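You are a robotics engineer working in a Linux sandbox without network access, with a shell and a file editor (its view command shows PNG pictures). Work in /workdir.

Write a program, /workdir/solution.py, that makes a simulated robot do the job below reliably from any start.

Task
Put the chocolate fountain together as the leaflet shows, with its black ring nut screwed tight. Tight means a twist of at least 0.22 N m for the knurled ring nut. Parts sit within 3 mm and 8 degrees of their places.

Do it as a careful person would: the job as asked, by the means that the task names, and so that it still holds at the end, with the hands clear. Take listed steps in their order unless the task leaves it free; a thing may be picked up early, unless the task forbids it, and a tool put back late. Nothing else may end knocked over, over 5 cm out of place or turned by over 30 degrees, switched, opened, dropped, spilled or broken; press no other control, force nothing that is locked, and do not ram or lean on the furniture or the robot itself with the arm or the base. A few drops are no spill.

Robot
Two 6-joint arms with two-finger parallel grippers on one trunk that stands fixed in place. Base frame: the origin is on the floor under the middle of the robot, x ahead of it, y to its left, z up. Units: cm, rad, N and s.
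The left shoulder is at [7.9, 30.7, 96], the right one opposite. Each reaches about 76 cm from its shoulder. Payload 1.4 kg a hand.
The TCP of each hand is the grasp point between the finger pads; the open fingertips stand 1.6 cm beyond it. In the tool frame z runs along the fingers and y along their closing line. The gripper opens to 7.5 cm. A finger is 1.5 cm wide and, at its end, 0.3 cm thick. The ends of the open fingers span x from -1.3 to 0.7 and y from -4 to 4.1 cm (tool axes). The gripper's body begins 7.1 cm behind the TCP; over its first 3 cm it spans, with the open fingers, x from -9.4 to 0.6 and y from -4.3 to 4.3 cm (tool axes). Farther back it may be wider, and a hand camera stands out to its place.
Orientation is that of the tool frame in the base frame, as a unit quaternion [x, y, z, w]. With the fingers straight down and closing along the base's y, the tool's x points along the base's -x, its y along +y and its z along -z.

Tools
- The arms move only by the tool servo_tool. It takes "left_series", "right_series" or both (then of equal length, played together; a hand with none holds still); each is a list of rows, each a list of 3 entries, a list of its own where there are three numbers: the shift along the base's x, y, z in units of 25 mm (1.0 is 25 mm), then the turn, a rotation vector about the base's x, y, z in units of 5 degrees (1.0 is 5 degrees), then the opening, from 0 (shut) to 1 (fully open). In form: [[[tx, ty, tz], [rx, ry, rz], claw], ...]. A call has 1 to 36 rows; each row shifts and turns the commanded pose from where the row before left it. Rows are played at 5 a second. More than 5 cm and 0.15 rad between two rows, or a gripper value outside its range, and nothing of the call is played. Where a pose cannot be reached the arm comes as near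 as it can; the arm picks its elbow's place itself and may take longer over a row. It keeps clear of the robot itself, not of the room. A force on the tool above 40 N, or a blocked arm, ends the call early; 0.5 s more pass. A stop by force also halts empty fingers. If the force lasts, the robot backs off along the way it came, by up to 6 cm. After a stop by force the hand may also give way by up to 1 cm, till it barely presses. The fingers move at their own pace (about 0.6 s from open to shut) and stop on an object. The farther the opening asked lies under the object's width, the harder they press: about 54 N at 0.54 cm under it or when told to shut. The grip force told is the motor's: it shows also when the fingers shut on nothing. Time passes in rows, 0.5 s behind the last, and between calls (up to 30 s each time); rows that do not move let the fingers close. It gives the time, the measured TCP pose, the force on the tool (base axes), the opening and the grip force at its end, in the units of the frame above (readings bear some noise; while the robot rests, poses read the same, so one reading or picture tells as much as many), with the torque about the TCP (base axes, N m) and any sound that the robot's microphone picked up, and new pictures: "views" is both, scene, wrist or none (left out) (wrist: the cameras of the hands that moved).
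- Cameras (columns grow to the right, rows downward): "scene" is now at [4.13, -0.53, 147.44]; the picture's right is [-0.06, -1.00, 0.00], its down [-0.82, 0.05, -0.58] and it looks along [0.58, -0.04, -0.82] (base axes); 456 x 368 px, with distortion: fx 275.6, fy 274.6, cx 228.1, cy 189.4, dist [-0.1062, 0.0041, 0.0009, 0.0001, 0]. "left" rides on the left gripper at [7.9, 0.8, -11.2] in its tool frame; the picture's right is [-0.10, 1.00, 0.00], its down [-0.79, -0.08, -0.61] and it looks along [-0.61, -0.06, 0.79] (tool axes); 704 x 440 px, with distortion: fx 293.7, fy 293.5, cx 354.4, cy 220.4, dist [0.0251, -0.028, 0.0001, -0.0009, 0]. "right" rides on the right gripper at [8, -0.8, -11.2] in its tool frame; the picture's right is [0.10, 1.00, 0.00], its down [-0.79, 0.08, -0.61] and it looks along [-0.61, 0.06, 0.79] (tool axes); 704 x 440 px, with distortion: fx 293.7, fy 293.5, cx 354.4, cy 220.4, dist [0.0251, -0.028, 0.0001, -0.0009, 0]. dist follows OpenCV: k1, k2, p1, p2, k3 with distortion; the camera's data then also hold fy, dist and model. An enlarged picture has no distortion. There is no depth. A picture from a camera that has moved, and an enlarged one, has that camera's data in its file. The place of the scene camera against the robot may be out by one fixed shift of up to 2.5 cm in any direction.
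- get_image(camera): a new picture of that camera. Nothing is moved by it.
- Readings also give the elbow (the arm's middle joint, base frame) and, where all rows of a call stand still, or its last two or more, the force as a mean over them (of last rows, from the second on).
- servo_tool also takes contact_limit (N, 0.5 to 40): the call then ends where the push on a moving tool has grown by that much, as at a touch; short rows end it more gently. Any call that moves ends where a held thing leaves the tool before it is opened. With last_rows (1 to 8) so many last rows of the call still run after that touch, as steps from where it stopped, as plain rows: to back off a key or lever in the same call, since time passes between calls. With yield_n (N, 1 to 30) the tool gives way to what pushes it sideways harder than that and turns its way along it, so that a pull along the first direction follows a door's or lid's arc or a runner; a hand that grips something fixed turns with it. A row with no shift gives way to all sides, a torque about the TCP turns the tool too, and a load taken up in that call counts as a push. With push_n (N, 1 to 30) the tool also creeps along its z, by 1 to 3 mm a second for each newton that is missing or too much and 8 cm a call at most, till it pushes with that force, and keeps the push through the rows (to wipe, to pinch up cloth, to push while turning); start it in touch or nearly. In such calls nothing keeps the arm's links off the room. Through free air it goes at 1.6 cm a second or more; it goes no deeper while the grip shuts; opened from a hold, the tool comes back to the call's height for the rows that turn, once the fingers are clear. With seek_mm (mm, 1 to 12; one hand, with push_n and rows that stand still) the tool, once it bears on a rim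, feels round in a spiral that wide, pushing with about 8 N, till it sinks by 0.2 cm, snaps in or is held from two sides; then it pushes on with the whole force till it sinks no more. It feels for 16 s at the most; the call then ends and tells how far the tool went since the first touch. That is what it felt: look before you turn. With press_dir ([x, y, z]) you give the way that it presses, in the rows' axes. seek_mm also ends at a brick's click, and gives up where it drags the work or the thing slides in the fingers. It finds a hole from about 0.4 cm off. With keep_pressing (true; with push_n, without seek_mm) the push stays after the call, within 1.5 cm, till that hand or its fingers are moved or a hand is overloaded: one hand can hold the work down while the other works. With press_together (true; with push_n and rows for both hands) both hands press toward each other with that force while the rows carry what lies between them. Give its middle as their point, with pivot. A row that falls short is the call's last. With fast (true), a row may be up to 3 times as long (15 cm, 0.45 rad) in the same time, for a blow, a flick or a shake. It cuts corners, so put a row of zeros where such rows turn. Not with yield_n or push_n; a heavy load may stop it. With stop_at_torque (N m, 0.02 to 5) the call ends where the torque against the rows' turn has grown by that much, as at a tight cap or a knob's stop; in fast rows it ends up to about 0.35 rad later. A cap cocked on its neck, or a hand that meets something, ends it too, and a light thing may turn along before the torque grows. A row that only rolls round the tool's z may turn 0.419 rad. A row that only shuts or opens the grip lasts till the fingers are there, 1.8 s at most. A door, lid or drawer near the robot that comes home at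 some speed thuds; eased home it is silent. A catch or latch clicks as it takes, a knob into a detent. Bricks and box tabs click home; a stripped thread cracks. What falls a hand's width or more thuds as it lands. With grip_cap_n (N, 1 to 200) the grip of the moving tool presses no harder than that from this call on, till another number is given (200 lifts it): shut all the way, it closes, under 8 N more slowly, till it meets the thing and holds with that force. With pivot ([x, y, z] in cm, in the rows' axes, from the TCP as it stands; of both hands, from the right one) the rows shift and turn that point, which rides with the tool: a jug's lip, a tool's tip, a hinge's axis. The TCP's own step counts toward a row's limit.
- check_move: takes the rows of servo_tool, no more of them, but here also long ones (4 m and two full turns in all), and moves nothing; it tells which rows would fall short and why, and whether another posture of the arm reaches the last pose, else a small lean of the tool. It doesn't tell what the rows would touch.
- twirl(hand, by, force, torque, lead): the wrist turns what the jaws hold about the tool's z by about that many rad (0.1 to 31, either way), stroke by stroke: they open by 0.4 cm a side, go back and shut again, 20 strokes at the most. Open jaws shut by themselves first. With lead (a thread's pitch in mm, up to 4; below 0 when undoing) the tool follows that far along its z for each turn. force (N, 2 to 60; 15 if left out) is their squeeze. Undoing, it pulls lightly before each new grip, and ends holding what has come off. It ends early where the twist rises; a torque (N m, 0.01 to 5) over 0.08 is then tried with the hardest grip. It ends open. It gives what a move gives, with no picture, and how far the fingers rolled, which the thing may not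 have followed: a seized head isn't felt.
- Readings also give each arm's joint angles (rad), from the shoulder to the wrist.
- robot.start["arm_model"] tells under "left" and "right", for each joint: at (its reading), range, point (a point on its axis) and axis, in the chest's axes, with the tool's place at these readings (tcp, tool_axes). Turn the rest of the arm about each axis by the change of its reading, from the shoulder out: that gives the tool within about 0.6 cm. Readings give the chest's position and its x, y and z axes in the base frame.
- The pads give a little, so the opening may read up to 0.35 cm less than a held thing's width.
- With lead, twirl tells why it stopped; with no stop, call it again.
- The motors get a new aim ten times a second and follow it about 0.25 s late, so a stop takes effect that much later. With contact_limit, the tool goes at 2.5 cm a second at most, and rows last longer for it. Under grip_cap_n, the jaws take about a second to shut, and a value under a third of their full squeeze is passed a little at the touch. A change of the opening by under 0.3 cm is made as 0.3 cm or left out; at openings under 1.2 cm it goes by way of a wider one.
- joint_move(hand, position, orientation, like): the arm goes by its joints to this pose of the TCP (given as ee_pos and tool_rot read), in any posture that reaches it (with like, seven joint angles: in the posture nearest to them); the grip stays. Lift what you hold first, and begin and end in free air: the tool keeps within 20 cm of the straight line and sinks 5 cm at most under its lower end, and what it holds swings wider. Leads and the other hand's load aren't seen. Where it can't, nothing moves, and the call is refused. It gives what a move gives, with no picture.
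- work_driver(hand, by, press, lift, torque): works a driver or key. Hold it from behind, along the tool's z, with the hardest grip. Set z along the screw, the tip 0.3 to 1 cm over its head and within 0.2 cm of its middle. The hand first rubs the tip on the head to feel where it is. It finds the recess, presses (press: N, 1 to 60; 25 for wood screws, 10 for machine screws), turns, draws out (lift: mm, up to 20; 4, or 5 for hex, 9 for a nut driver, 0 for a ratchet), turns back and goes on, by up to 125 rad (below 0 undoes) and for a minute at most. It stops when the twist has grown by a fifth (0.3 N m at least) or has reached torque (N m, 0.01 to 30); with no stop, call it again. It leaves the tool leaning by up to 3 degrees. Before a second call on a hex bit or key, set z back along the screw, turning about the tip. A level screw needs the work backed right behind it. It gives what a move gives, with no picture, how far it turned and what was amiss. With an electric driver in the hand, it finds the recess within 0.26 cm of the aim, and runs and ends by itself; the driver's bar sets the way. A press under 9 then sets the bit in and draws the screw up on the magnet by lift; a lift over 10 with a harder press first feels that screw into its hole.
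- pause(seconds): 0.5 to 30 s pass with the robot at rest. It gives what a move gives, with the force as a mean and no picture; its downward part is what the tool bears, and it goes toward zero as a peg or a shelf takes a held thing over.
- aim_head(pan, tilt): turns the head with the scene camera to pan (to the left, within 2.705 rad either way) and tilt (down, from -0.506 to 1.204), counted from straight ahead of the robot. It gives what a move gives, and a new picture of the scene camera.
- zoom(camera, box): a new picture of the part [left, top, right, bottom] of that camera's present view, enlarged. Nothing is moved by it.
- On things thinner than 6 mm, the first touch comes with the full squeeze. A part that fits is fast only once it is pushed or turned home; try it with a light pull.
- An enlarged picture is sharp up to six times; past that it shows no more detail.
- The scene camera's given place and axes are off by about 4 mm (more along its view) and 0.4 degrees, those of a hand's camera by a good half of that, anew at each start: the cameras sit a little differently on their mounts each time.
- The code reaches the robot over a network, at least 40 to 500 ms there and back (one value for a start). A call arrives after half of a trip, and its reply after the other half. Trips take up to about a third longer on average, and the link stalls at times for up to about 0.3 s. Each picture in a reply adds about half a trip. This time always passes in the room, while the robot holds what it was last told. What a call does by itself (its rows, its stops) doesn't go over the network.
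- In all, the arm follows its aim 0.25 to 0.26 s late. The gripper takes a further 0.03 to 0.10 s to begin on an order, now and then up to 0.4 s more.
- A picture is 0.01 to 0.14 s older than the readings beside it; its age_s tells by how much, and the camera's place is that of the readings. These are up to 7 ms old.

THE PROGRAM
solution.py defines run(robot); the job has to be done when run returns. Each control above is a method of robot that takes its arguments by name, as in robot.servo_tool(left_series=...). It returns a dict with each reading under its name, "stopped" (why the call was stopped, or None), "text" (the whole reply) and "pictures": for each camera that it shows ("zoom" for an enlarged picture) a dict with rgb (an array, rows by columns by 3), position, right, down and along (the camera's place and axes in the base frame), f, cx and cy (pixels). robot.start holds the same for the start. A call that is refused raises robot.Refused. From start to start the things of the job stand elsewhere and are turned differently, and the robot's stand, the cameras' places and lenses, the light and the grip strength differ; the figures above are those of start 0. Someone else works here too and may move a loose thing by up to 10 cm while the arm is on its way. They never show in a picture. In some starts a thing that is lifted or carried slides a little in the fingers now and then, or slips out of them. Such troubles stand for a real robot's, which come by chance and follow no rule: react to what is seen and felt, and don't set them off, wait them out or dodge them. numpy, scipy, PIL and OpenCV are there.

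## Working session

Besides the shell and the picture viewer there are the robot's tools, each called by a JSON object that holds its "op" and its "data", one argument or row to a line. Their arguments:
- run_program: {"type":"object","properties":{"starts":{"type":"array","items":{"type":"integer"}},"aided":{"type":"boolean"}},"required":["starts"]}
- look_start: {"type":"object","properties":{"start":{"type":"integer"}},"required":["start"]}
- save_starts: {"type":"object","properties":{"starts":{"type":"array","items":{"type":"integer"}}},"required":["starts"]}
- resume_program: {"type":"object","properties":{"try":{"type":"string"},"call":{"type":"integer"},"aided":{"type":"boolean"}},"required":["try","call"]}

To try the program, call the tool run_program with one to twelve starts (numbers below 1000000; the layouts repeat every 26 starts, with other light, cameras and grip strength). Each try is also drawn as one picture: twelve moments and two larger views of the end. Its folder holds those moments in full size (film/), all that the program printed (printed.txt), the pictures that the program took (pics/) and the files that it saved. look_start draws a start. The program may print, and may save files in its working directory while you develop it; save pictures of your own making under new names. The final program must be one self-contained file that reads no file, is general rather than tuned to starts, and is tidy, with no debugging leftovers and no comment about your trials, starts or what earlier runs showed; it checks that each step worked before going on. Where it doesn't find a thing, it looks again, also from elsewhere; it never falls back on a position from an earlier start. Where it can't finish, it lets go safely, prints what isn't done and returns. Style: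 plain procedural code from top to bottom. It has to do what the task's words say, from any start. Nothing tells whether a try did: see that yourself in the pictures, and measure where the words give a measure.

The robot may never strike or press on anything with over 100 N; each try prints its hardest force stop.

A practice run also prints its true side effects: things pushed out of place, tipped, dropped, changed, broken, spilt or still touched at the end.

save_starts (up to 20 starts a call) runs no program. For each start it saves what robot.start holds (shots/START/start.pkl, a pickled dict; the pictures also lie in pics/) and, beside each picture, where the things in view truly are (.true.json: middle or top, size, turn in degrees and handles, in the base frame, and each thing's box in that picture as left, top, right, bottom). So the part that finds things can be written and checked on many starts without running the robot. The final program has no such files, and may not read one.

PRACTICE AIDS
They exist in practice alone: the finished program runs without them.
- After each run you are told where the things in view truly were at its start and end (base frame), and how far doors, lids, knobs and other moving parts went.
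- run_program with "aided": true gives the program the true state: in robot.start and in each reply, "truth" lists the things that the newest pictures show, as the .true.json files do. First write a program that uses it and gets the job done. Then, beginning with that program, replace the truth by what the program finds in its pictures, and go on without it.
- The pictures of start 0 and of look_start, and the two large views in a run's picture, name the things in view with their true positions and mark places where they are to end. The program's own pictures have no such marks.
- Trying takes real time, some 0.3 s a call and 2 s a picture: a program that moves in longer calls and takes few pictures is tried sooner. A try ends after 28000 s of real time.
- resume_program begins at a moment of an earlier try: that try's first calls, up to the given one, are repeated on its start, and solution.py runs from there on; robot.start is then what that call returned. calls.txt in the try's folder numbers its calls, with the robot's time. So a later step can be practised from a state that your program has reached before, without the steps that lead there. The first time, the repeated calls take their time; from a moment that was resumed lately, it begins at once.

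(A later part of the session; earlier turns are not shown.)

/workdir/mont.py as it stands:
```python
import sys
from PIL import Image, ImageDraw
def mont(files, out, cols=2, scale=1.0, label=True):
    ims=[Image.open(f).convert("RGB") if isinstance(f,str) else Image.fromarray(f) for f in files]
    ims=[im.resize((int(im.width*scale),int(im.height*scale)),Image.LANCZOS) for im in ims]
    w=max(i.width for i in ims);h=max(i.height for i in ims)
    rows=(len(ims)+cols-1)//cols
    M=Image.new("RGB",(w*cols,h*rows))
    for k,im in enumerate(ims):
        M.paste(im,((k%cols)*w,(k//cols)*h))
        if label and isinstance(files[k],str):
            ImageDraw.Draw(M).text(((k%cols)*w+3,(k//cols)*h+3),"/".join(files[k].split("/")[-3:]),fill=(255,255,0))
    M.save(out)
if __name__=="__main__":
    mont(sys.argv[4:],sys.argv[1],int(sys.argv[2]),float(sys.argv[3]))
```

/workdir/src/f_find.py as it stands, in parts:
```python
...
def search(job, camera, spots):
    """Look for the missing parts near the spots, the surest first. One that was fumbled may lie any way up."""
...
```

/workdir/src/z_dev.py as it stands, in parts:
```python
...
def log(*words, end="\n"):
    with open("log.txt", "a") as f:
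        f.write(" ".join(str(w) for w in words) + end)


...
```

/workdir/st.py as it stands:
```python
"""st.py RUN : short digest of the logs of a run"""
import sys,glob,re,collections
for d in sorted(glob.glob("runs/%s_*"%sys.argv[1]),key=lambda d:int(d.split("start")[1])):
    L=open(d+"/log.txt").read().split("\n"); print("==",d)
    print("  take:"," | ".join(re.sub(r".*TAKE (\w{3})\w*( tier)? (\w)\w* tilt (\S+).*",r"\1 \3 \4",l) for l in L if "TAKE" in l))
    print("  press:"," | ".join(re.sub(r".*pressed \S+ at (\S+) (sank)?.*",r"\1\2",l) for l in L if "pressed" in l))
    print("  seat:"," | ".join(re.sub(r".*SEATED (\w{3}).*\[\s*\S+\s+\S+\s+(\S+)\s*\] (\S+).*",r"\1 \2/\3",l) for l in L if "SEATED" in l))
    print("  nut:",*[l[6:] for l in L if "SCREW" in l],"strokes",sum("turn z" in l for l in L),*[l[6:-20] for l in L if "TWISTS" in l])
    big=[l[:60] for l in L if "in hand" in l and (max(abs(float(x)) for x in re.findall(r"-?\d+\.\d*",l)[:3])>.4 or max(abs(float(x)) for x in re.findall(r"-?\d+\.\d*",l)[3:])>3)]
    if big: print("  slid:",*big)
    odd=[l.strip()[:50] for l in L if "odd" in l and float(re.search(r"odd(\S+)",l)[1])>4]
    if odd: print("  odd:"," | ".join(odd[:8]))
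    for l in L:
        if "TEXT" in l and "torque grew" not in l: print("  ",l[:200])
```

{"op": "run_program", "data": {
  "starts": [5,10,12,26,27,28,29,30,32,33],
  "aided": true
}}

```text
start 5: the program ran to its end; ended at 1048 s after 704 calls; force stops 0; side effects: none; picture: runs/025_start5/film.png
truly, at the start (base frame, cm): fountain base middle [36.4, 16.0, 78.3], turned 84.0 degrees; fountain basin middle [46.9, 46.3, 76.7], turned -11.0 degrees; fountain auger middle [42.6, -20.0, 82.8], turned -90.0 degrees; fountain column middle [59.0, -7.0, 82.1], turned 106.0 degrees; large fountain tier middle [48.6, -7.5, 77.1], turned -90.0 degrees; medium fountain tier middle [28.9, 0.7, 76.8], turned 78.0 degrees; small fountain tier middle [33.5, -23.2, 77.1], turned -78.0 degrees; fountain crown middle [24.8, 49.8, 76.2], turned 84.0 degrees; knurled ring nut middle [27.4, 36.2, 75.7], turned -172.0 degrees; green peg board middle [41.1, -12.5, 75.3], turned -90.0 degrees; green draining board middle [42.2, 42.7, 74.5], turned -84.0 degrees
truly, at the end (base frame, cm): fountain base middle [36.5, 15.9, 78.3], turned 83.0 degrees; fountain basin middle [36.2, 15.9, 81.9], turned -55.0 degrees; fountain auger middle [36.2, 15.9, 88.0], turned -38.0 degrees; fountain column middle [36.2, 16.0, 88.3], turned 105.0 degrees; large fountain tier middle [36.2, 16.0, 86.5], turned -61.0 degrees; medium fountain tier middle [36.3, 16.0, 89.7], turned 60.0 degrees; small fountain tier middle [36.3, 15.9, 92.9], turned -39.0 degrees; fountain crown middle [36.2, 16.0, 96.6], turned -46.0 degrees; knurled ring nut middle [36.2, 15.9, 81.4], turned 152.0 degrees; green draining board middle [42.2, 42.7, 74.5], turned -84.0 degrees
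column: the column is not in its seat
  638 TROUBLE 
 1047 FINAL basin -0.02 nut -0.01 auger 0.02 colum 0.02 large -0.02 mediu -0.04 small -0.05 crown -0.03
The fountain is together and its nut is tight.
sim 1047 s, looks 183

start 10: the program ran to its end; ended at 699 s after 420 calls; force stops 0; side effects: wj auger is still touched; wj column is still touched; picture: runs/025_start10/film.png
truly, at the start (base frame, cm): fountain base middle [50.9, 17.5, 78.3], turned -14.0 degrees; fountain basin middle [55.0, 54.4, 76.7], turned -175.0 degrees; fountain auger middle [51.7, -18.2, 82.8], turned -90.0 degrees; fountain column middle [72.2, -20.7, 82.1], turned -91.0 degrees; large fountain tier middle [64.6, -2.4, 76.9], turned 47.0 degrees; medium fountain tier middle [38.9, -6.2, 77.1], turned -91.0 degrees; small fountain tier middle [35.5, -19.1, 77.1], turned 93.0 degrees; fountain crown middle [40.4, 43.6, 76.6], turned -144.0 degrees; knurled ring nut middle [57.2, 37.5, 75.8], turned 82.0 degrees; green peg board middle [50.2, -10.7, 75.3], turned -90.0 degrees; green draining board middle [51.2, 47.0, 74.5], turned -85.0 degrees
truly, at the end (base frame, cm): fountain base middle [50.9, 17.5, 78.3], turned -15.0 degrees; fountain basin middle [51.0, 17.7, 81.9], turned 143.0 degrees; fountain auger middle [51.4, 18.0, 88.1], turned -15.0 degrees; fountain column middle [48.7, 17.3, 92.8], turned -53.0 degrees; medium fountain tier middle [38.9, -6.2, 77.1], turned -91.0 degrees; small fountain tier middle [35.5, -19.1, 77.1], turned 93.0 degrees; fountain crown middle [40.4, 43.6, 76.6], turned -144.0 degrees; knurled ring nut middle [50.9, 17.8, 81.4], turned 64.0 degrees; green draining board middle [51.2, 47.0, 74.5], turned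 -85.0 degrees; green peg board middle [50.2, -10.7, 75.3], turned -90.0 degrees; leaflet middle [84.9, 13.7, 87.3], turned -89.0 degrees
column: the right arm cannot reach there
  699 TROUBLE 
column: the right arm cannot reach there
  699 TROUBLE 
column: the right arm cannot reach there
  699 TROUBLE 
column: the right arm cannot reach there
  699 TROUBLE 
column: the right arm cannot reach there
  699 TROUBLE 
column: the right arm cannot reach there
  699 TROUBLE 
column: the right arm cannot reach there
  699 TROUBLE 
column: the right arm cannot reach there
  699 TROUBLE 
Stopped, giving up on the column. Not done: mount (column), mount (large tier), mount (medium tier), mount (small tier), mount (crown), inspect (crown)
The hands are not clear: the right arm cannot reach there
sim 699 s, looks 101

start 12: the program ran to its end; ended at 1111 s after 603 calls; force stops 0; side effects: none; picture: runs/025_start12/film.png
truly, at the start (base frame, cm): fountain base middle [44.7, 11.8, 78.3], turned 60.0 degrees; fountain basin middle [50.8, 37.6, 76.7], turned 80.0 degrees; fountain auger middle [45.9, -23.1, 82.8], turned -93.0 degrees; fountain column middle [66.7, -20.3, 82.1], turned -118.0 degrees; large fountain tier middle [58.7, -7.4, 76.9], turned -94.0 degrees; medium fountain tier middle [31.9, -22.8, 77.1], turned -141.0 degrees; small fountain tier middle [54.8, -29.9, 76.9], turned -38.0 degrees; fountain crown middle [30.1, 47.1, 76.6], turned 145.0 degrees; knurled ring nut middle [29.6, 29.0, 75.6], turned 23.0 degrees; green peg board middle [44.8, -15.5, 75.3], turned -93.0 degrees; green draining board middle [44.6, 37.8, 74.5], turned -85.0 degrees
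truly, at the end (base frame, cm): fountain base middle [44.7, 11.9, 78.3], turned 58.0 degrees; fountain basin middle [44.4, 12.0, 81.9], turned 40.0 degrees; fountain auger middle [44.4, 12.1, 88.0], turned -61.0 degrees; fountain column middle [44.4, 12.1, 88.3], turned -76.0 degrees; large fountain tier middle [44.4, 12.1, 86.5], turned -80.0 degrees; medium fountain tier middle [44.5, 12.1, 89.7], turned -103.0 degrees; small fountain tier middle [44.5, 12.2, 92.9], turned 56.0 degrees; fountain crown middle [44.5, 12.1, 96.6], turned 40.0 degrees; knurled ring nut middle [44.4, 12.1, 81.4], turned 5.0 degrees
 1108 FINAL basin -0.01 nut 0.00 auger 0.03 colum -0.00 large -0.05 mediu -0.03 small -0.01 crown 0.03
The fountain is together and its nut is tight.
sim 1108 s, looks 161

start 26: the program ran to its end; ended at 1189 s after 608 calls; force stops 0; side effects: none; picture: runs/025_start26/film.png
truly, at the start (base frame, cm): fountain base middle [45.9, -1.3, 78.3], turned -111.0 degrees; fountain basin middle [59.4, 28.8, 76.7], turned -88.0 degrees; fountain auger middle [57.4, -37.9, 82.8], turned -86.0 degrees; fountain column middle [77.2, -35.1, 82.1], turned -124.0 degrees; large fountain tier middle [63.4, -21.5, 77.1], turned -3.0 degrees; medium fountain tier middle [44.2, -26.1, 77.1], turned 12.0 degrees; small fountain tier middle [40.4, -41.6, 76.8], turned 161.0 degrees; fountain crown middle [44.8, 37.3, 76.6], turned 21.0 degrees; knurled ring nut middle [40.1, 20.8, 75.8], turned 113.0 degrees; green peg board middle [55.4, -30.5, 75.3], turned -86.0 degrees; green draining board middle [54.6, 28.7, 74.5], turned -88.0 degrees
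truly, at the end (base frame, cm): fountain base middle [45.9, -1.3, 78.3], turned -111.0 degrees; fountain basin middle [46.3, -1.4, 81.9], turned -128.0 degrees; fountain auger middle [46.2, -1.4, 88.0], turned 9.0 degrees; fountain column middle [46.2, -1.4, 88.3], turned -88.0 degrees; large fountain tier middle [46.3, -1.3, 86.5], turned 38.0 degrees; medium fountain tier middle [46.3, -1.4, 89.7], turned 26.0 degrees; small fountain tier middle [46.3, -1.3, 92.9], turned -90.0 degrees; fountain crown middle [46.2, -1.4, 96.6], turned -24.0 degrees; knurled ring nut middle [46.2, -1.4, 81.4], turned 86.0 degrees
 1186 FINAL basin -0.02 nut -0.00 auger -0.01 colum -0.02 large 0.03 mediu 0.03 small 0.00 crown 0.02
The fountain is together and its nut is tight.
sim 1186 s, looks 162

start 27: the program ran to its end; ended at 879 s after 578 calls; force stops 0; side effects: none; picture: runs/025_start27/film.png
truly, at the start (base frame, cm): fountain base middle [49.4, 19.4, 78.3], turned 3.0 degrees; fountain basin middle [49.3, 44.7, 76.7], turned -85.0 degrees; fountain auger middle [45.6, -19.6, 82.8], turned -96.0 degrees; fountain column middle [62.5, -13.4, 82.1], turned 155.0 degrees; large fountain tier middle [53.2, -0.3, 77.1], turned 2.0 degrees; medium fountain tier middle [34.2, -2.6, 77.1], turned -38.0 degrees; small fountain tier middle [33.4, -21.1, 77.1], turned -101.0 degrees; fountain crown middle [31.5, 54.5, 76.6], turned 167.0 degrees; knurled ring nut middle [34.3, 33.0, 75.8], turned 13.0 degrees; green peg board middle [44.8, -12.0, 75.3], turned -96.0 degrees; green draining board middle [44.5, 44.4, 74.5], turned -85.0 degrees
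truly, at the end (base frame, cm): fountain base middle [49.3, 19.4, 78.3], turned 2.0 degrees; fountain basin middle [49.3, 19.7, 81.9], turned -123.0 degrees; fountain auger middle [49.3, 19.7, 88.0], turned -58.0 degrees; fountain column middle [49.3, 19.7, 88.3], turned -165.0 degrees; large fountain tier middle [49.3, 19.7, 86.5], turned 22.0 degrees; medium fountain tier middle [49.3, 19.8, 89.7], turned -2.0 degrees; small fountain tier middle [49.4, 19.7, 92.9], turned -53.0 degrees; fountain crown middle [49.2, 19.7, 96.6], turned 99.0 degrees; knurled ring nut middle [49.3, 19.7, 81.4], turned 12.0 degrees; green draining board middle [44.5, 44.4, 74.5], turned -85.0 degrees
  877 FINAL basin -0.00 nut 0.01 auger 0.03 colum 0.02 large -0.04 mediu -0.03 small -0.03 crown -0.01
The fountain is together and its nut is tight.
sim 877 s, looks 157

start 28: the program ran to its end; ended at 1093 s after 645 calls; force stops 0; side effects: none; picture: runs/025_start28/film.png
truly, at the start (base frame, cm): fountain base middle [49.0, 10.1, 78.3], turned -61.0 degrees; fountain basin middle [59.9, 36.3, 76.7], turned 28.0 degrees; fountain auger middle [56.8, -29.0, 82.8], turned -94.0 degrees; fountain column middle [70.3, -24.3, 83.1], turned -175.0 degrees; large fountain tier middle [66.7, -12.5, 77.1], turned -94.0 degrees; medium fountain tier middle [46.2, -9.8, 77.1], turned 85.0 degrees; small fountain tier middle [39.3, -28.4, 76.9], turned 146.0 degrees; fountain crown middle [40.7, 44.9, 76.6], turned -126.0 degrees; knurled ring nut middle [43.4, 33.1, 75.8], turned 77.0 degrees; green peg board middle [55.8, -21.4, 75.3], turned -94.0 degrees; green draining board middle [56.3, 39.7, 74.5], turned -79.0 degrees
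truly, at the end (base frame, cm): fountain base middle [49.1, 10.1, 78.3], turned -61.0 degrees; fountain basin middle [49.4, 10.2, 81.9], turned -2.0 degrees; fountain auger middle [49.3, 10.3, 88.0], turned -60.0 degrees; fountain column middle [49.4, 10.3, 88.3], turned -175.0 degrees; large fountain tier middle [49.4, 10.3, 86.5], turned -72.0 degrees; medium fountain tier middle [49.4, 10.3, 89.7], turned 107.0 degrees; small fountain tier middle [35.8, -27.7, 76.1], turned 165.0 degrees; fountain crown middle [40.7, 44.9, 76.6], turned -126.0 degrees; knurled ring nut middle [49.4, 10.3, 81.4], turned 42.0 degrees
small tier: the left arm was stopped: stopped in row 5 (left hand): the held thing left the tool; the commanded pose is now the measured one
  878 TROUBLE 
small tier: no hand can bring the small tier to its seat
  928 TROUBLE 
small tier: no hand can bring the small tier to its seat
  928 TROUBLE 
small tier: no hand can bring the small tier to its seat
  928 TROUBLE 
small tier: no hand can bring the small tier to its seat
  928 TROUBLE 
small tier: no hand can bring the small tier to its seat
  928 TROUBLE 
small tier: no hand can bring the small tier to its seat
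  928 TROUBLE 
small tier: no hand can bring the small tier to its seat
  928 TROUBLE 
Stopped, giving up on the small tier. Not done: mount (small tier), mount (crown), inspect (crown)
sim 928 s, looks 163

start 29: the program ran to its end; ended at 1125 s after 601 calls; force stops 0; side effects: none; picture: runs/025_start29/film.png
truly, at the start (base frame, cm): fountain base middle [34.5, 7.3, 78.3], turned 117.0 degrees; fountain basin middle [46.7, 31.0, 76.7], turned -63.0 degrees; fountain auger middle [43.2, -34.1, 82.8], turned -96.0 degrees; fountain column middle [57.7, -7.3, 82.1], turned -168.0 degrees; large fountain tier middle [54.5, -27.6, 77.1], turned 166.0 degrees; medium fountain tier middle [28.0, -15.3, 76.8], turned 11.0 degrees; small fountain tier middle [31.4, -32.7, 77.1], turned 95.0 degrees; fountain crown middle [29.2, 46.9, 76.1], turned 29.0 degrees; knurled ring nut middle [26.9, 26.3, 75.8], turned 129.0 degrees; green peg board middle [42.4, -26.5, 75.3], turned -96.0 degrees; green draining board middle [41.1, 32.5, 74.5], turned -90.0 degrees
truly, at the end (base frame, cm): fountain base middle [34.3, 6.8, 78.3], turned 119.0 degrees; fountain basin middle [34.0, 6.6, 81.9], turned -104.0 degrees; fountain auger middle [34.0, 6.7, 88.0], turned -1.0 degrees; fountain column middle [34.1, 6.7, 88.3], turned -167.0 degrees; large fountain tier middle [34.1, 6.8, 86.5], turned -144.0 degrees; medium fountain tier middle [34.1, 6.7, 89.7], turned -38.0 degrees; small fountain tier middle [34.1, 6.8, 92.9], turned -138.0 degrees; fountain crown middle [34.1, 6.7, 96.6], turned -96.0 degrees; knurled ring nut middle [34.0, 6.7, 81.4], turned 154.0 degrees
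 1122 FINAL basin -0.00 nut 0.00 auger 0.02 colum -0.00 large -0.04 mediu -0.05 small -0.06 crown 0.00
The fountain is together and its nut is tight.
sim 1122 s, looks 160

start 30: the program ran to its end; ended at 962 s after 608 calls; force stops 0; side effects: none; picture: runs/025_start30/film.png
truly, at the start (base frame, cm): fountain base middle [41.1, -2.2, 78.3], turned -104.0 degrees; fountain basin middle [44.8, 19.2, 76.7], turned -95.0 degrees; fountain auger middle [41.7, -34.8, 82.8], turned -92.0 degrees; fountain column middle [60.9, -34.2, 82.1], turned -152.0 degrees; large fountain tier middle [52.9, -21.1, 77.1], turned -110.0 degrees; medium fountain tier middle [27.1, -21.7, 77.1], turned 145.0 degrees; small fountain tier middle [30.4, -40.4, 76.9], turned 125.0 degrees; fountain crown middle [29.9, 39.3, 76.6], turned -125.0 degrees; knurled ring nut middle [25.9, 17.6, 75.4], turned 43.0 degrees; green peg board middle [40.5, -27.3, 75.3], turned -92.0 degrees; green draining board middle [42.5, 27.5, 74.5], turned -95.0 degrees
truly, at the end (base frame, cm): fountain base middle [41.0, -1.9, 78.3], turned -108.0 degrees; fountain basin middle [41.2, -2.0, 81.9], turned -124.0 degrees; fountain auger middle [41.2, -2.0, 88.0], turned -46.0 degrees; fountain column middle [41.3, -2.0, 88.3], turned -108.0 degrees; large fountain tier middle [41.3, -1.9, 86.5], turned -82.0 degrees; medium fountain tier middle [41.3, -2.0, 89.7], turned -179.0 degrees; small fountain tier middle [41.3, -1.9, 92.9], turned -117.0 degrees; fountain crown middle [41.3, -2.0, 96.6], turned 104.0 degrees; knurled ring nut middle [41.2, -2.0, 81.4], turned -46.0 degrees
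  960 FINAL basin -0.02 nut 0.03 auger 0.02 colum -0.00 large -0.00 mediu -0.03 small -0.03 crown 0.01
The fountain is together and its nut is tight.
sim 960 s, looks 157

start 32: the program ran to its end; ended at 485 s after 317 calls; force stops 0; side effects: none; picture: runs/025_start32/film.png
truly, at the start (base frame, cm): fountain base middle [40.2, -1.5, 78.3], turned -61.0 degrees; fountain basin middle [51.2, 32.5, 76.7], turned 137.0 degrees; fountain auger middle [47.6, -35.0, 82.8], turned -90.0 degrees; fountain column middle [74.2, -27.6, 82.1], turned 49.0 degrees; large fountain tier middle [62.0, -14.2, 76.7], turned 90.0 degrees; medium fountain tier middle [46.6, -19.3, 77.1], turned -173.0 degrees; small fountain tier middle [40.3, -31.1, 77.1], turned 87.0 degrees; fountain crown middle [33.3, 32.5, 76.6], turned -161.0 degrees; knurled ring nut middle [32.5, 16.8, 75.4], turned -30.0 degrees; green peg board middle [46.1, -27.5, 75.3], turned -90.0 degrees; green draining board middle [46.5, 30.2, 74.5], turned -87.0 degrees
truly, at the end (base frame, cm): fountain base middle [40.2, -1.5, 78.3], turned -61.0 degrees; fountain basin middle [40.5, -1.4, 81.9], turned 93.0 degrees; fountain auger middle [47.6, -35.0, 82.8], turned -90.0 degrees; fountain column middle [74.2, -27.6, 82.1], turned 49.0 degrees; large fountain tier middle [62.0, -14.2, 76.7], turned 90.0 degrees; medium fountain tier middle [46.6, -19.3, 77.1], turned -173.0 degrees; small fountain tier middle [40.3, -31.1, 77.1], turned 87.0 degrees; fountain crown middle [33.3, 32.5, 76.6], turned -161.0 degrees; knurled ring nut middle [30.4, 9.0, 74.8], turned -5.0 degrees
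nut: the right camera does not find the nut
  159 TROUBLE 
nut: the right camera does not find the nut
  222 TROUBLE 
nut: no hand can bring the nut to its seat
  266 TROUBLE 
nut: the right camera does not find the nut
  297 TROUBLE 
nut: the right camera does not find the nut
  346 TROUBLE 
nut: no hand can bring the nut to its seat
  389 TROUBLE 
nut: the right camera does not find the nut
  426 TROUBLE 
nut: the right camera does not find the nut
  476 TROUBLE 
Stopped, giving up on the nut. Not done: mount (nut), screw_nut (nut), mount (auger), mount (column), mount (large tier), mount (medium tier), mount (small tier), mount (crown), inspect (crown)
sim 485 s, looks 112

start 33: the program ran to its end; ended at 1143 s after 601 calls; force stops 0; side effects: none; picture: runs/025_start33/film.png
truly, at the start (base frame, cm): fountain base middle [50.3, 20.3, 78.3], turned -14.0 degrees; fountain basin middle [59.5, 47.0, 76.7], turned -169.0 degrees; fountain auger middle [56.1, -13.1, 82.8], turned -87.0 degrees; fountain column middle [64.6, -12.7, 83.1], turned -87.0 degrees; large fountain tier middle [66.2, -0.9, 77.1], turned -150.0 degrees; medium fountain tier middle [40.1, 2.3, 77.0], turned -119.0 degrees; small fountain tier middle [41.1, -11.1, 77.1], turned 101.0 degrees; fountain crown middle [39.7, 61.5, 76.1], turned 50.0 degrees; knurled ring nut middle [41.2, 40.1, 75.8], turned -50.0 degrees; green draining board middle [54.1, 48.6, 74.5], turned -83.0 degrees; green peg board middle [54.3, -5.7, 75.3], turned -87.0 degrees
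truly, at the end (base frame, cm): fountain base middle [49.5, 23.2, 78.3], turned -41.0 degrees; fountain basin middle [49.7, 23.5, 81.9], turned 122.0 degrees; fountain auger middle [49.7, 23.4, 88.0], turned -42.0 degrees; fountain column middle [49.7, 23.4, 88.3], turned -39.0 degrees; large fountain tier middle [49.7, 23.3, 86.5], turned -132.0 degrees; medium fountain tier middle [49.8, 23.4, 89.7], turned -56.0 degrees; small fountain tier middle [49.8, 23.4, 92.9], turned 141.0 degrees; fountain crown middle [49.7, 23.4, 96.6], turned -13.0 degrees; knurled ring nut middle [49.7, 23.4, 81.4], turned -109.0 degrees
 1140 FINAL basin 0.03 nut -0.01 auger 0.02 colum 0.02 large -0.02 mediu -0.01 small -0.02 crown -0.01
The fountain is together and its nut is tight.
sim 1140 s, looks 156
```

```bash
cd /workdir && python st.py 025 | grep -v "seat:\|nut:\|TEXT the" | cut -c1-260; awk '/TAKE column/{f=1} f{print}' runs/025_start10/log.txt | cut -c1-130 | awk '/step /{n++; if(n%3) next} {print}' | grep -v "^           \(base\|basin\|nut\)" | head -60
```

```text
== runs/025_start5
  take: bas l 0.41 | nut l 0.41 | aug r 0.81 | col l 0.95 | col l 0.95 | lar r 0.95 | med r 0.81 | sma l 0.81 | cro l 0.68 | cro l 0.68
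  press: -0.09 | 0.87 | 1.46sank | -0.02 | 1.81sank | -0.47 | -0.16 | 0.07 | -0.07 | 0.11 | -0.07 | 0.02
  slid:    88 in hand [-0.51 -0.13 -0.04] [ 1.3  0.2 -0. ]
  odd: base s0.61 n135 odd4.1 d0.16 0.2deg | basin s0.73 n425 odd11.9 d0.37 0.0deg REJECTED | basin s0.74 n424 odd8.0 d0.33 0.1deg REJECTED
== runs/025_start10
  take: bas l 0.41 | nut l 0.27 | aug l 1.08 | col r 1.35
  press: -0.11 | 0.78 | 1.15sank | -0.46 | 7.10sank | 3.95sank | 1.60
  slid:   604 in hand [-0.67 -0.24  0.49] [-2.8  8.4 -0.2]
  odd: colum s0.35 n43 odd4.1 d2.23 1.7deg
     697    TEXT stops so far: 1
     697    TEXT stopped in row 3 (right hand): the arm was blocked (hand on something outside); the commanded pose is now the measured one
     699    TEXT stops so far: 1
== runs/025_start12
  take: bas l 0.41 | nut l 0.14 | aug r 0.81 | col r 1.08 | lar r 1.08 | med l 0.81 | sma r 0.95 | cro l 0.68
  press: -0.06 | 0.84 | -0.03 | 2.12sank | -0.20 | -0.07 | 0.01 | 0.06 | 0.01
  slid:   111 in hand [-0.5   0.13  0.02] [ 0.4 -0.2 -0. ]
  odd: large s0.70 n183 odd4.3 d0.10 0.1deg
== runs/025_start26
  take: bas l 0.41 | nut l 0.41 | aug r 0.81 | col r 1.35 | lar r 0.95 | med r 0.81 | sma r 0.81 | cro l 0.68
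  press: -0.10 | 1.75sank | 0.61 | 1.43sank | -0.22 | 2.21sank | 0.22 | -0.19 | -0.09 | 0.11 | 0.11
  slid:   113 in hand [-0.75  0.2  -0.11] [0.5 0.5 0. ]
     806    TEXT stopped in row 3 (right hand): it sank and bears again, or is held from two sides; the commanded pose is now the measured one
== runs/025_start27
  take: bas l 0.41 | nut l 0.14 | aug l 0.95 | col l 1.35 | lar l 0.95 | med l 0.81 | sma l 0.81 | cro l 0.68
  press: -0.11 | 0.84 | -0.01 | 5.55sank | -0.51 | -0.13 | -0.01 | 0.08 | -0.01
== runs/025_start28
  take: bas l 0.41 | nut l 0.27 | aug r 0.95 | col r 1.22 | lar r 0.95 | med l 0.81 | sma l 0.81
  press: -0.04 | 1.78sank | 0.73 | -0.07 | 11.85sank | 2.40sank | 0.20 | -0.08 | 0.15
     181    TEXT stopped in row 3 (left hand): it sank and bears again, or is held from two sides; the commanded pose is now the measured one
     878    TEXT stopped in row 5 (left hand): the held thing left the tool; the commanded pose is now the measured one
== runs/025_start29
  take: bas l 0.41 | nut l 0.14 | aug r 0.81 | col l 0.95 | lar r 0.95 | med r 0.68 | sma r 0.68 | cro l 0.68
  press: -0.07 | 0.80 | 1.50sank | -0.08 | 1.75sank | -0.20 | -0.03 | -0.03 | -0.04 | 0.15
  slid:   111 in hand [ 0.3  -0.51  0.03] [-0.2  0.1 -0. ]   182 in hand [-0.01 -0.43 -0.04] [-0.1  0.1 -0. ]   681 in hand [ 0.01 -0.41 -0.12] [0.4 0.4 0. ]  1074 in hand [ 0.1  -0.46 -0.13] [5.6 0.1 0. ]
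== runs/025_start30
  take: bas l 0.41 | nut l 0.27 | aug r 0.81 | col r 0.95 | lar r 0.95 | med l 0.81 | sma r 0.81 | cro l 0.68
  press: -0.05 | 1.90sank | 0.86 | -0.03 | -0.13 | -0.03 | -0.03 | 0.07 | -0.00
  slid:    92 in hand [ 0.42  0.14 -0.04] [-0.4 -0.1 -0. ]
     181    TEXT stopped in row 3 (left hand): it sank and bears again, or is held from two sides; the commanded pose is now the measured one
== runs/025_start32
  take: bas l 0.41 | nut r 0.27 | nut r 0.95 | nut r 0.81 | nut r 0.81 | nut r 0.95 | nut r 0.81
  press: -0.05
== runs/025_start33
  take: bas l 0.41 | nut l 0.14 | aug l 1.08 | col l 1.35 | lar l 0.95 | med l 0.81 | sma l 0.81 | cro l 0.68
  press: -0.04 | 0.80 | 1.00sank | -0.47 | 5.57sank | -0.67 | -0.08 | -0.04 | -0.01 | 0.10
  odd: 407 look 58 l: nut s0.63 n355 odd4.5 d0.36 0.3deg | 427 look 59 l: nut s0.66 n355 odd4.3 d0.38 0.3deg | 492 look 62 l: nut s0.61 n338 odd4.3 d0.35 0.3deg | basin s0.74 n460 odd4.5 d0.18 0.2deg
  572 TAKE column right tilt 1.35 heading 0.15 [ 73.6 -20.   75.3]
  572 travel right height 94 short -2.0 ends 6.0 6.0
  580 look 91 r: colum s0.50 n242 odd1.7 d1.17 0.4deg 
  580 travel right height 90 short -1.2 ends 6.0 5.7
  584 look 92 r: colum s0.49 n162 odd1.9 d0.64 1.1deg 
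  588 look 93 r: colum s0.48 n167 odd3.2 d1.00 0.3deg 
  594 grip 3.41 51.8
  596 look 94 r: colum s0.36 n151 odd0.0 d0.45 1.2deg REJECTED
  596 look 95 r: colum s0.41 n118 odd0.4 d0.08 0.7deg 
  596 in hand [0.12 0.09 0.14] [-0.7  0.2 -0. ]
  596 carry merit 1.75 heading 0.82
  596 travel right height 105 short 0.4 ends -1.5 4.2
  604 look 96 r: colum s0.36 n128 odd0.0 d0.12 0.1deg REJECTED
  604 look 97 r: colum s0.31 n124 odd3.0 d2.81 8.6deg 
  604 in hand [-0.67 -0.24  0.49] [-2.8  8.4 -0.2]
  604 look 98 s: auger s0.35 n121 odd0.7 d0.05 0.4deg 
           colum s0.35 n43 odd4.1 d2.23 1.7deg 
  604 look 99 r: colum s0.25 n178 odd0.0 d0.05 0.4deg REJECTED
  604 off [ 2.61  1.   18.81]
  610 look 100 s: auger s0.32 n128 odd0.8 d0.05 0.1deg 
           colum s0.23 n61 odd0.0 d0.22 0.3deg REJECTED
  610 look 101 r: colum s0.32 n131 odd1.7 d0.51 0.5deg 
  610 off [-0.02 -0.08 16.62]
  613    step [-0.01, 0.03, 16.16] 0.3deg [4.7, 5.27, 1.86]
  616    step [-0.07, -0.04, 15.18] 0.2deg [1.16, 1.42, 0.31]
  620    step [-0.08, -0.05, 13.33] 0.0deg [2.61, 3.5, 0.64]
  624    step [-0.01, -0.09, 10.15] 0.1deg [2.72, 3.49, -0.08]
  627    step [-0.03, -0.09, 7.71] 0.2deg [-0.73, -1.09, -0.48]
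  651    TEXT the right tool went since the first touch: [0.05, -0.33, -0.09]
  651    stepseek [1.47, 1.32, 4.18] 7.6deg [-1.14, -0.71, 3.05]
  652 pressed 0.75 at 7.10 sank [-4.53, -4.66, 3.05]
  672    TEXT the right tool went since the first touch: [-0.06, 0.06, -0.14]
  672    stepseek [2.28, 2.21, 3.89] 8.5deg [-1.39, -0.51, 6.44]
  674 pressed 1.02 at 3.95 sank [-4.59, -3.91, 6.87]
  675    step [1.47, 1.7, 3.3] 1.1deg [0.57, 3.01, 7.83]
  679    step [0.83, 0.3, 1.6] 0.4deg [-0.04, 1.35, 6.99]
  697    move r 3 [0.14 0.3  0.46] [ 0.2 -5.1  0.1] [1.2, 0.1, 0.0] stopped in row 3 (right hand): the arm was blocked (hand on so
  697    TEXT the right tool went since the first touch: [0.16, 0.22, 0.16]
  697    TEXT stops so far: 1
  697    TEXT stopped in row 3 (right hand): the arm was blocked (hand on something outside); the commanded pose is now the measur
  697    stepseek [1.74, 1.29, 2.25] 4.4deg [-0.73, 0.14, 7.01]
  699    TEXT stops so far: 1
  699 pressed 0.74 at 1.60  [-4.51, -4.37, -0.21]
  699 TROUBLE 
  699 TROUBLE 
  699 TROUBLE 
  699 TROUBLE 
  699 TROUBLE 
  699 TROUBLE 
  699 TROUBLE 
  699 TROUBLE 
```

```bash
cd /workdir && python mont.py tmp/m.png 3 0.6 runs/025_start10/dbg/{093,094,095,096,097,098,099,100,101}.jpg; for s in 33 27 28 5; do echo == $s; awk '/TAKE column/{f=1} f{print} /SEATED column/{if(f) exit}' runs/025_start$s/log.txt | grep -v "travel\|^           \(base\|basin\|nut\)" | cut -c1-110 | awk '/step /{n++; if(n%6) next} {print}' | tail -n +7| grep "colum\|step\|pressed" | grep -v "look 9[0-4]"| head -14; done
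```

```text
== 33
           colum s0.35 n14 odd1.3 d0.54 0.2deg 
  716 look 96 l: colum s0.49 n192 odd0.7 d0.17 0.0deg 
  730 look 98 l: colum s0.50 n192 odd0.5 d0.14 0.0deg 
  733    step [0.01, 0.01, 15.99] 0.2deg [0.06, -0.16, 0.12]
  742    step [0.02, 0.05, 13.2] 0.2deg [-0.23, -0.28, 0.67]
  751    step [-0.02, -0.07, 7.25] 0.1deg [-0.07, -0.16, 0.18]
  771    stepseek [0.66, 0.06, -0.53] 2.7deg [-1.26, 0.99, 2.44]
  773 pressed 1.53 at 5.57 sank [-4.97, 0.84, 1.26]
  778    step [0.85, 0.28, -0.67] 1.3deg [-9.47, 1.05, 8.72]
  779 pressed 1.12 at -0.67  [-2.46, 0.34, 1.07]
  783 look 99 l: colum s0.60 n244 odd2.6 d0.71 1.9deg 
           colum s0.56 n194 odd2.3 d0.25 0.8deg 
  792 SEATED column [ 0.02 -0.01  0.09] 0.2 deg
== 27
  542 look 95 l: colum s0.60 n180 odd0.4 d0.10 0.1deg 
  542 look 97 l: colum s0.50 n197 odd0.5 d0.08 0.1deg 
  549 look 99 l: colum s0.45 n197 odd0.6 d0.07 0.1deg 
  552    step [0.05, 0.04, 16.01] 0.1deg [-0.07, -0.04, 0.25]
  560    step [-0.16, 0.11, 12.89] 0.4deg [1.21, -0.48, 0.49]
  566    step [0.06, 0.06, 6.99] 0.1deg [-0.15, -0.69, 0.45]
  583    stepseek [0.83, 0.23, -0.55] 2.3deg [-1.63, 0.48, 2.28]
  584 pressed 0.65 at 5.55 sank [-6.03, 1.18, 2.66]
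  589 pressed 1.18 at -0.51  [-4.47, 0.41, 0.97]
  592 look 100 l: colum s0.54 n243 odd1.7 d0.60 1.5deg 
           colum s0.61 n183 odd2.4 d0.31 0.9deg 
  600 SEATED column [0.03 0.01 0.14] 0.1 deg
== 28
  603 look 96 r: colum s0.63 n133 odd0.3 d0.04 0.3deg 
  603 look 98 r: colum s0.61 n180 odd0.6 d0.04 0.3deg 
  611 look 100 r: colum s0.57 n176 odd0.3 d0.01 0.0deg 
  616    step [0.01, 0.14, 15.74] 0.3deg [1.02, 0.71, -0.49]
  623    step [-0.07, -0.12, 12.77] 0.1deg [2.05, 2.69, 0.25]
  639    stepseek [0.16, 0.15, 5.04] 1.2deg [0.34, 0.32, 0.63]
  641 pressed 1.07 at 11.85 sank [-2.22, -2.58, -1.18]
  646    step [0.16, -0.03, 2.41] 0.2deg [0.32, -0.16, 1.12]
  668    stepseek [1.75, 0.97, 0.07] 8.8deg [-0.18, -2.86, 5.43]
  670 pressed 0.75 at 2.40 sank [-4.51, -6.98, 6.79]
  674 pressed 1.14 at 0.20  [-4.0, -6.37, 6.48]
  678 look 101 r: colum s0.55 n162 odd0.3 d0.17 0.1deg 
           colum s0.54 n193 odd0.8 d0.12 0.3deg 
  689 SEATED column [ 0.02 -0.03  0.11] 0.6 deg
== 5
  562 look 96 l: colum s0.40 n193 odd0.0 d0.56 0.1deg REJECTED
  562 look 97 l: colum s0.40 n156 odd0.5 d0.11 0.3deg 
           colum s0.58 n77 odd1.3 d0.43 0.4deg 
  562 look 99 l: colum s0.41 n195 odd2.4 d0.58 0.2deg 
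           colum s0.55 n81 odd2.2 d0.26 0.2deg 
  572 look 101 l: colum s0.42 n195 odd1.4 d0.38 0.1deg 
  576    step [-0.02, 0.1, 15.98] 0.3deg [1.43, 0.11, 0.71]
  583    step [-0.21, 0.01, 12.9] 0.3deg [1.15, -0.43, 0.38]
  590    step [-0.0, -0.02, 7.07] 0.2deg [0.87, -0.76, 0.44]
  597    step [-0.05, -0.02, 2.18] 0.3deg [-1.07, 0.61, -0.97]
  620    stepseek [2.71, -1.31, -0.32] 12.6deg [-1.08, 0.89, 6.09]
  622 pressed 0.83 at 1.81 sank [-4.07, 3.8, 8.65]
  626    step [4.14, -1.79, -0.47] 2.1deg [-5.63, 4.68, 14.96]
  628 pressed 0.89 at -0.47  [-1.99, 3.42, 7.93]
```

View /workdir/tmp/m.png

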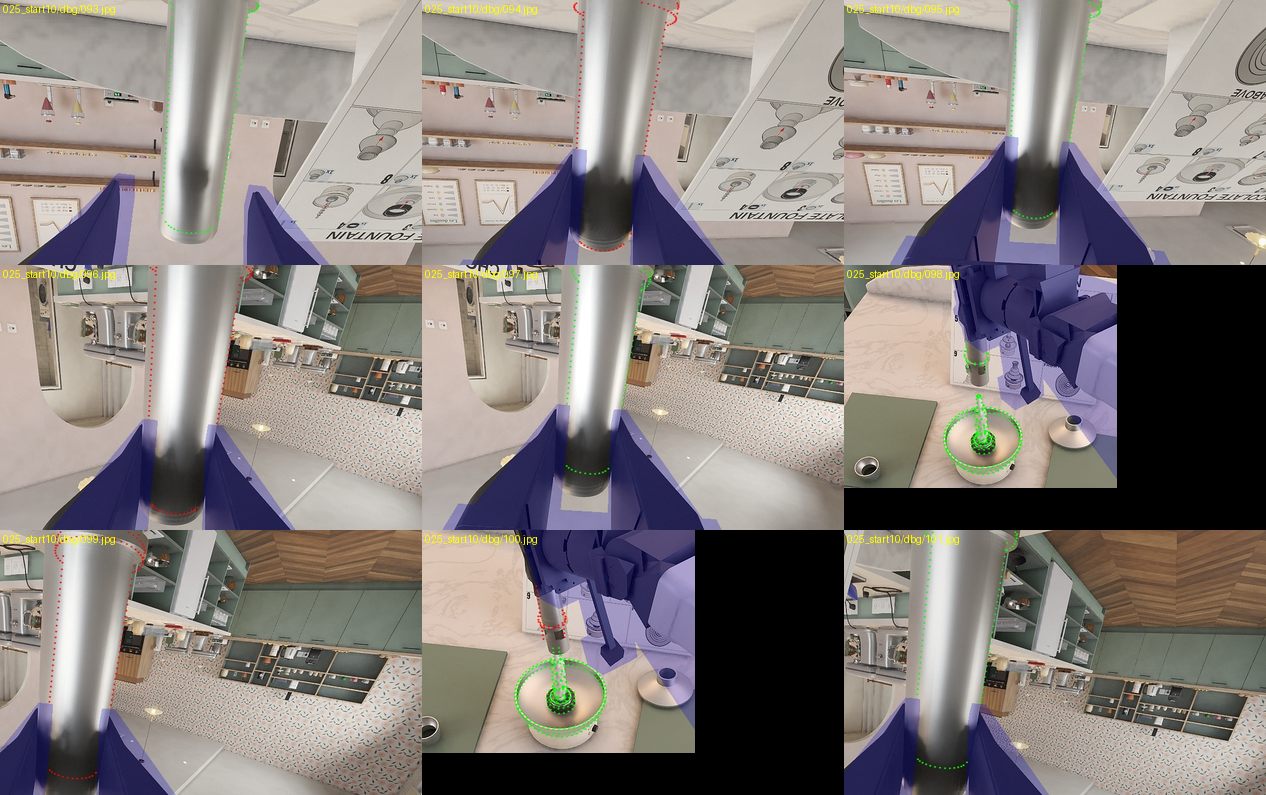

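```bash
cd /workdir && grep -A12 "held thing left" runs/025_start28/log.txt | grep -v "^           " | cut -c1-250 | sed -n 3,12p; grep "look.* s: small\|hits" runs/025_start28/log.txt | tail -4 | cut -c1-250; echo; awk '/TAKE nut/{f=1} f{print}' runs/025_start32/log.txt | grep "nut\|hits" | grep -v "^           "| cut -c1-210 | head -24; python - <<'EOF'
import re
for s,pat in ((28,"s: small"),(32,": nut")):
    print([re.search(r"look (\d+)",l)[1] for l in open("/workdir/runs/025_start%d/log.txt"%s) if pat in l and "look" in l])
EOF
```

```text
  878 TROUBLE 
  880 travel left height 98 short -0.5 ends 6.0 6.0
  892 look 141 s: mediu s0.66 n237 odd0.1 d0.03 0.0deg 
  892 look 142 s: crown s0.73 n183 odd0.0 d0.00 0.0deg 
  892 hits
  892 hits
  892 hits small 0.52 (33,47 t112) small 0.51 (33,-7 t112) small 0.47 (36,-28 t0) small 0.43 (33,42 t112) small 0.42 (32,31 t112) small 0.40 (39,-21 t114) small 0.39 (39,35 t114) small 0.39 (39,39 t114) small 0.39 (33,22 t112) small 0.38 (38,-11 t113
  928 hits
  928 hits
  928 hits small 0.52 (33,-6 t112) small 0.51 (33,47 t112) small 0.47 (36,-28 t0) small 0.47 (33,4 t112) small 0.43 (32,32 t112) small 0.42 (33,42 t112) small 0.42 (39,-21 t114) small 0.41 (39,39 t114) small 0.39 (39,35 t114) small 0.39 (33,22 t112) 
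  928 look 163 s: small s0.44 n260 odd1.0 d0.57 0.2deg 

  139 TAKE nut right tilt 0.27 heading 1.05 [33.2 17.6 77.3]
  155 look 32 r: nut s0.52 n277 odd1.6 d0.70 1.1deg 
  159 look 33 r: nut s0.05 n382 odd0.0 d1.50 0.4deg REJECTED
  159 look 34 r: nut s0.05 n369 odd0.0 d2.16 0.4deg REJECTED
  173 hits
  173 hits
  173 hits nut 0.62 (85,-30 t90) nut 0.61 (21,-39 t90) nut 0.61 (86,-27 t90) nut 0.61 (80,-68 t90) nut 0.60 (83,-68 t90) nut 0.46 (38,-12 t80) nut 0.43 (31,10 t3) nut 0.40 (31,10 t179) nut 0.40 (38,-14 t101) nu
  173 look 42 s: nut s0.15 n103 odd0.0 d0.33 6.2deg REJECTED
  173 look 43 s: nut s0.62 n134 odd0.6 d0.33 0.1deg 
  208 TAKE nut right tilt 0.95 heading -0.73 [ 20.4 -38.4  78.9]
  222 look 46 r: nut s0.08 n264 odd0.0 d3.50 2.0deg REJECTED
  222 look 47 r: nut s0.10 n241 odd0.0 d4.01 3.9deg REJECTED
  230 hits
  230 hits
  230 hits nut 0.64 (85,-30 t90) nut 0.61 (80,-69 t90) nut 0.61 (86,-27 t90) nut 0.59 (83,-68 t90) nut 0.49 (38,-14 t102) nut 0.45 (31,10 t3) nut 0.41 (31,10 t179) nut 0.41 (85,-30 t89) nut 0.38 (77,-12 t176) n
  230 look 55 s: nut s0.16 n73 odd0.0 d0.88 6.7deg REJECTED
  230 look 56 s: nut s0.68 n79 odd0.2 d0.06 0.2deg 
  266 hits
  266 hits
  266 hits nut 0.70 (38,-12 t78) nut 0.62 (85,-30 t90) nut 0.61 (80,-69 t90) nut 0.61 (86,-27 t90) nut 0.61 (21,-39 t90) nut 0.44 (31,10 t3) nut 0.41 (31,10 t179) nut 0.40 (81,-32 t90) nut 0.37 (77,-12 t89) nut
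  266 look 66 s: nut s0.72 n160 odd0.3 d0.15 0.0deg 
  266 TAKE nut right tilt 0.81 heading -0.89 [ 37.9 -12.2  78.7]
  297 look 67 r: nut s0.08 n286 odd0.0 d1.89 0.2deg REJECTED
  297 look 68 r: nut s0.10 n248 odd0.0 d3.39 4.2deg REJECTED
['7', '30', '49', '73', '90', '106', '120', '133', '143', '148', '151', '154', '157', '160', '163']
['8', '25', '32', '33', '34', '42', '43', '46', '47', '55', '56', '66', '67', '68', '76', '79', '80', '88', '98', '99', '100', '108', '111', '112']
```

```bash
cd /workdir && for f in 025_start33 025_start28 024_start7; do echo == $f; awk '/TAKE column/{f=1} f{print} /pressed/{if(f) exit}' runs/$f/log.txt | grep "step " | tail -7 | cut -c7-100; done; echo; grep -A2 "turn z" runs/025_start33/log.txt | grep "turn z\|basin" | cut -c1-130 | sed -n '1,2p;13,16p;25,30p'; grep TWISTS runs/025_start33/log.txt; echo; cat runs/02[2-5]_start*/log.txt | awk '/carry merit/{c=1} /TAKE/{n=$3} c&&/in hand/{c=0; print n, $0}' | python -c "
import sys,re
for l in sys.stdin:
    v=[float(x) for x in re.findall(r'-?\d+\.\d*',l)]
    if max(map(abs,v[:3]))>.2 or max(map(abs,v[3:]))>1: print(l.split()[0],v)
"
```

```text
== 025_start33
   step [-0.09, 0.01, 10.1] 0.2deg [0.61, -0.97, 0.5]
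   step [0.02, 0.0, 9.24] 0.2deg [-0.09, -0.1, 0.57]
   step [-0.15, 0.01, 8.07] 0.3deg [0.03, -0.21, -0.1]
   step [-0.02, -0.07, 7.25] 0.1deg [-0.07, -0.16, 0.18]
   step [-0.13, 0.02, 6.04] 0.3deg [0.14, 0.02, 0.08]
   step [0.27, 0.01, 5.62] 0.9deg [-1.46, -0.63, 3.0]
   step [0.64, -0.07, 5.57] 1.7deg [-3.22, 0.55, 3.72]
== 025_start28
   step [-0.07, 0.11, 14.92] 0.3deg [0.53, 0.84, -0.9]
   step [-0.04, 0.11, 14.54] 0.3deg [1.53, 1.95, 0.39]
   step [0.03, -0.01, 14.29] 0.1deg [1.11, 1.89, 0.36]
   step [-0.03, -0.06, 13.83] 0.0deg [1.85, 2.65, 0.49]
   step [-0.07, -0.12, 12.77] 0.1deg [2.05, 2.69, 0.25]
   step [0.0, -0.04, 12.07] 0.2deg [1.01, 2.2, 0.61]
   step [0.26, 0.4, 11.85] 1.4deg [1.59, 1.85, 0.85]
== 024_start7
   step [-0.06, 0.05, 15.7] 0.1deg [2.21, 2.35, 0.37]
   step [-0.06, -0.01, 15.17] 0.0deg [1.78, 1.55, 0.26]
   step [-0.04, -0.01, 14.85] 0.0deg [2.07, 2.46, 0.15]
   step [-0.05, -0.03, 14.4] 0.1deg [0.81, 0.95, -0.58]
   step [0.03, 0.04, 14.35] 0.2deg [1.42, 2.08, 0.63]
   step [-0.06, 0.02, 13.67] 0.2deg [1.91, 1.82, -0.01]
   step [0.06, -0.04, 13.24] 0.4deg [0.22, 0.54, 0.29]

  275 turn z 0.79 lean 0.3 h -1.591 [-0.   -0.01  0.79] [-0.13, -2.23, 0.98] [0.28, -0.74, 0.09] 5.68
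  296 turn z 0.74 lean 0.3 h -1.589 [-0.01 -0.01  0.74] [-1.16, -2.21, 2.41] [0.03, -0.77, 0.08] 5.66
  524 turn z 0.12 lean 0.3 h -1.590 [-0.   -0.01  0.12] [0.43, -2.01, 0.33] [0.2, 0.15, 0.05] 5.68
  549 turn z 0.06 lean 0.3 h -0.752 [-0.   -0.01  0.06] [-0.8, 0.3, 0.3] [-0.02, -0.05, -0.07] 5.68
  574 TWISTS [0.0, 0.07, 0.22, 0.3, 0.34, 0.43, 0.41] push 1.1 [0.0, -1.0, 4.47]

basin [-0.33, 0.11, -0.15, -0.1, 0.4, -0.0]
nut [0.1, -0.11, 0.08, 3.4, 1.7, 0.0]
nut [0.11, -0.35, 0.01, 0.5, 0.4, 0.0]
basin [-0.2, -0.04, -0.04, 1.8, -0.2, 0.0]
column [-0.12, -0.03, -0.03, 0.4, -1.7, 0.0]
basin [-0.05, 0.06, 0.44, -0.7, -1.2, 0.0]
column [0.76, 0.39, 0.11, 1.5, -1.7, 0.0]
column [-0.67, -0.24, 0.49, -2.8, 8.4, -0.2]
basin [0.28, 0.19, 0.0, -0.6, 0.6, -0.1]
basin [0.3, -0.51, 0.03, -0.2, 0.1, -0.0]
```

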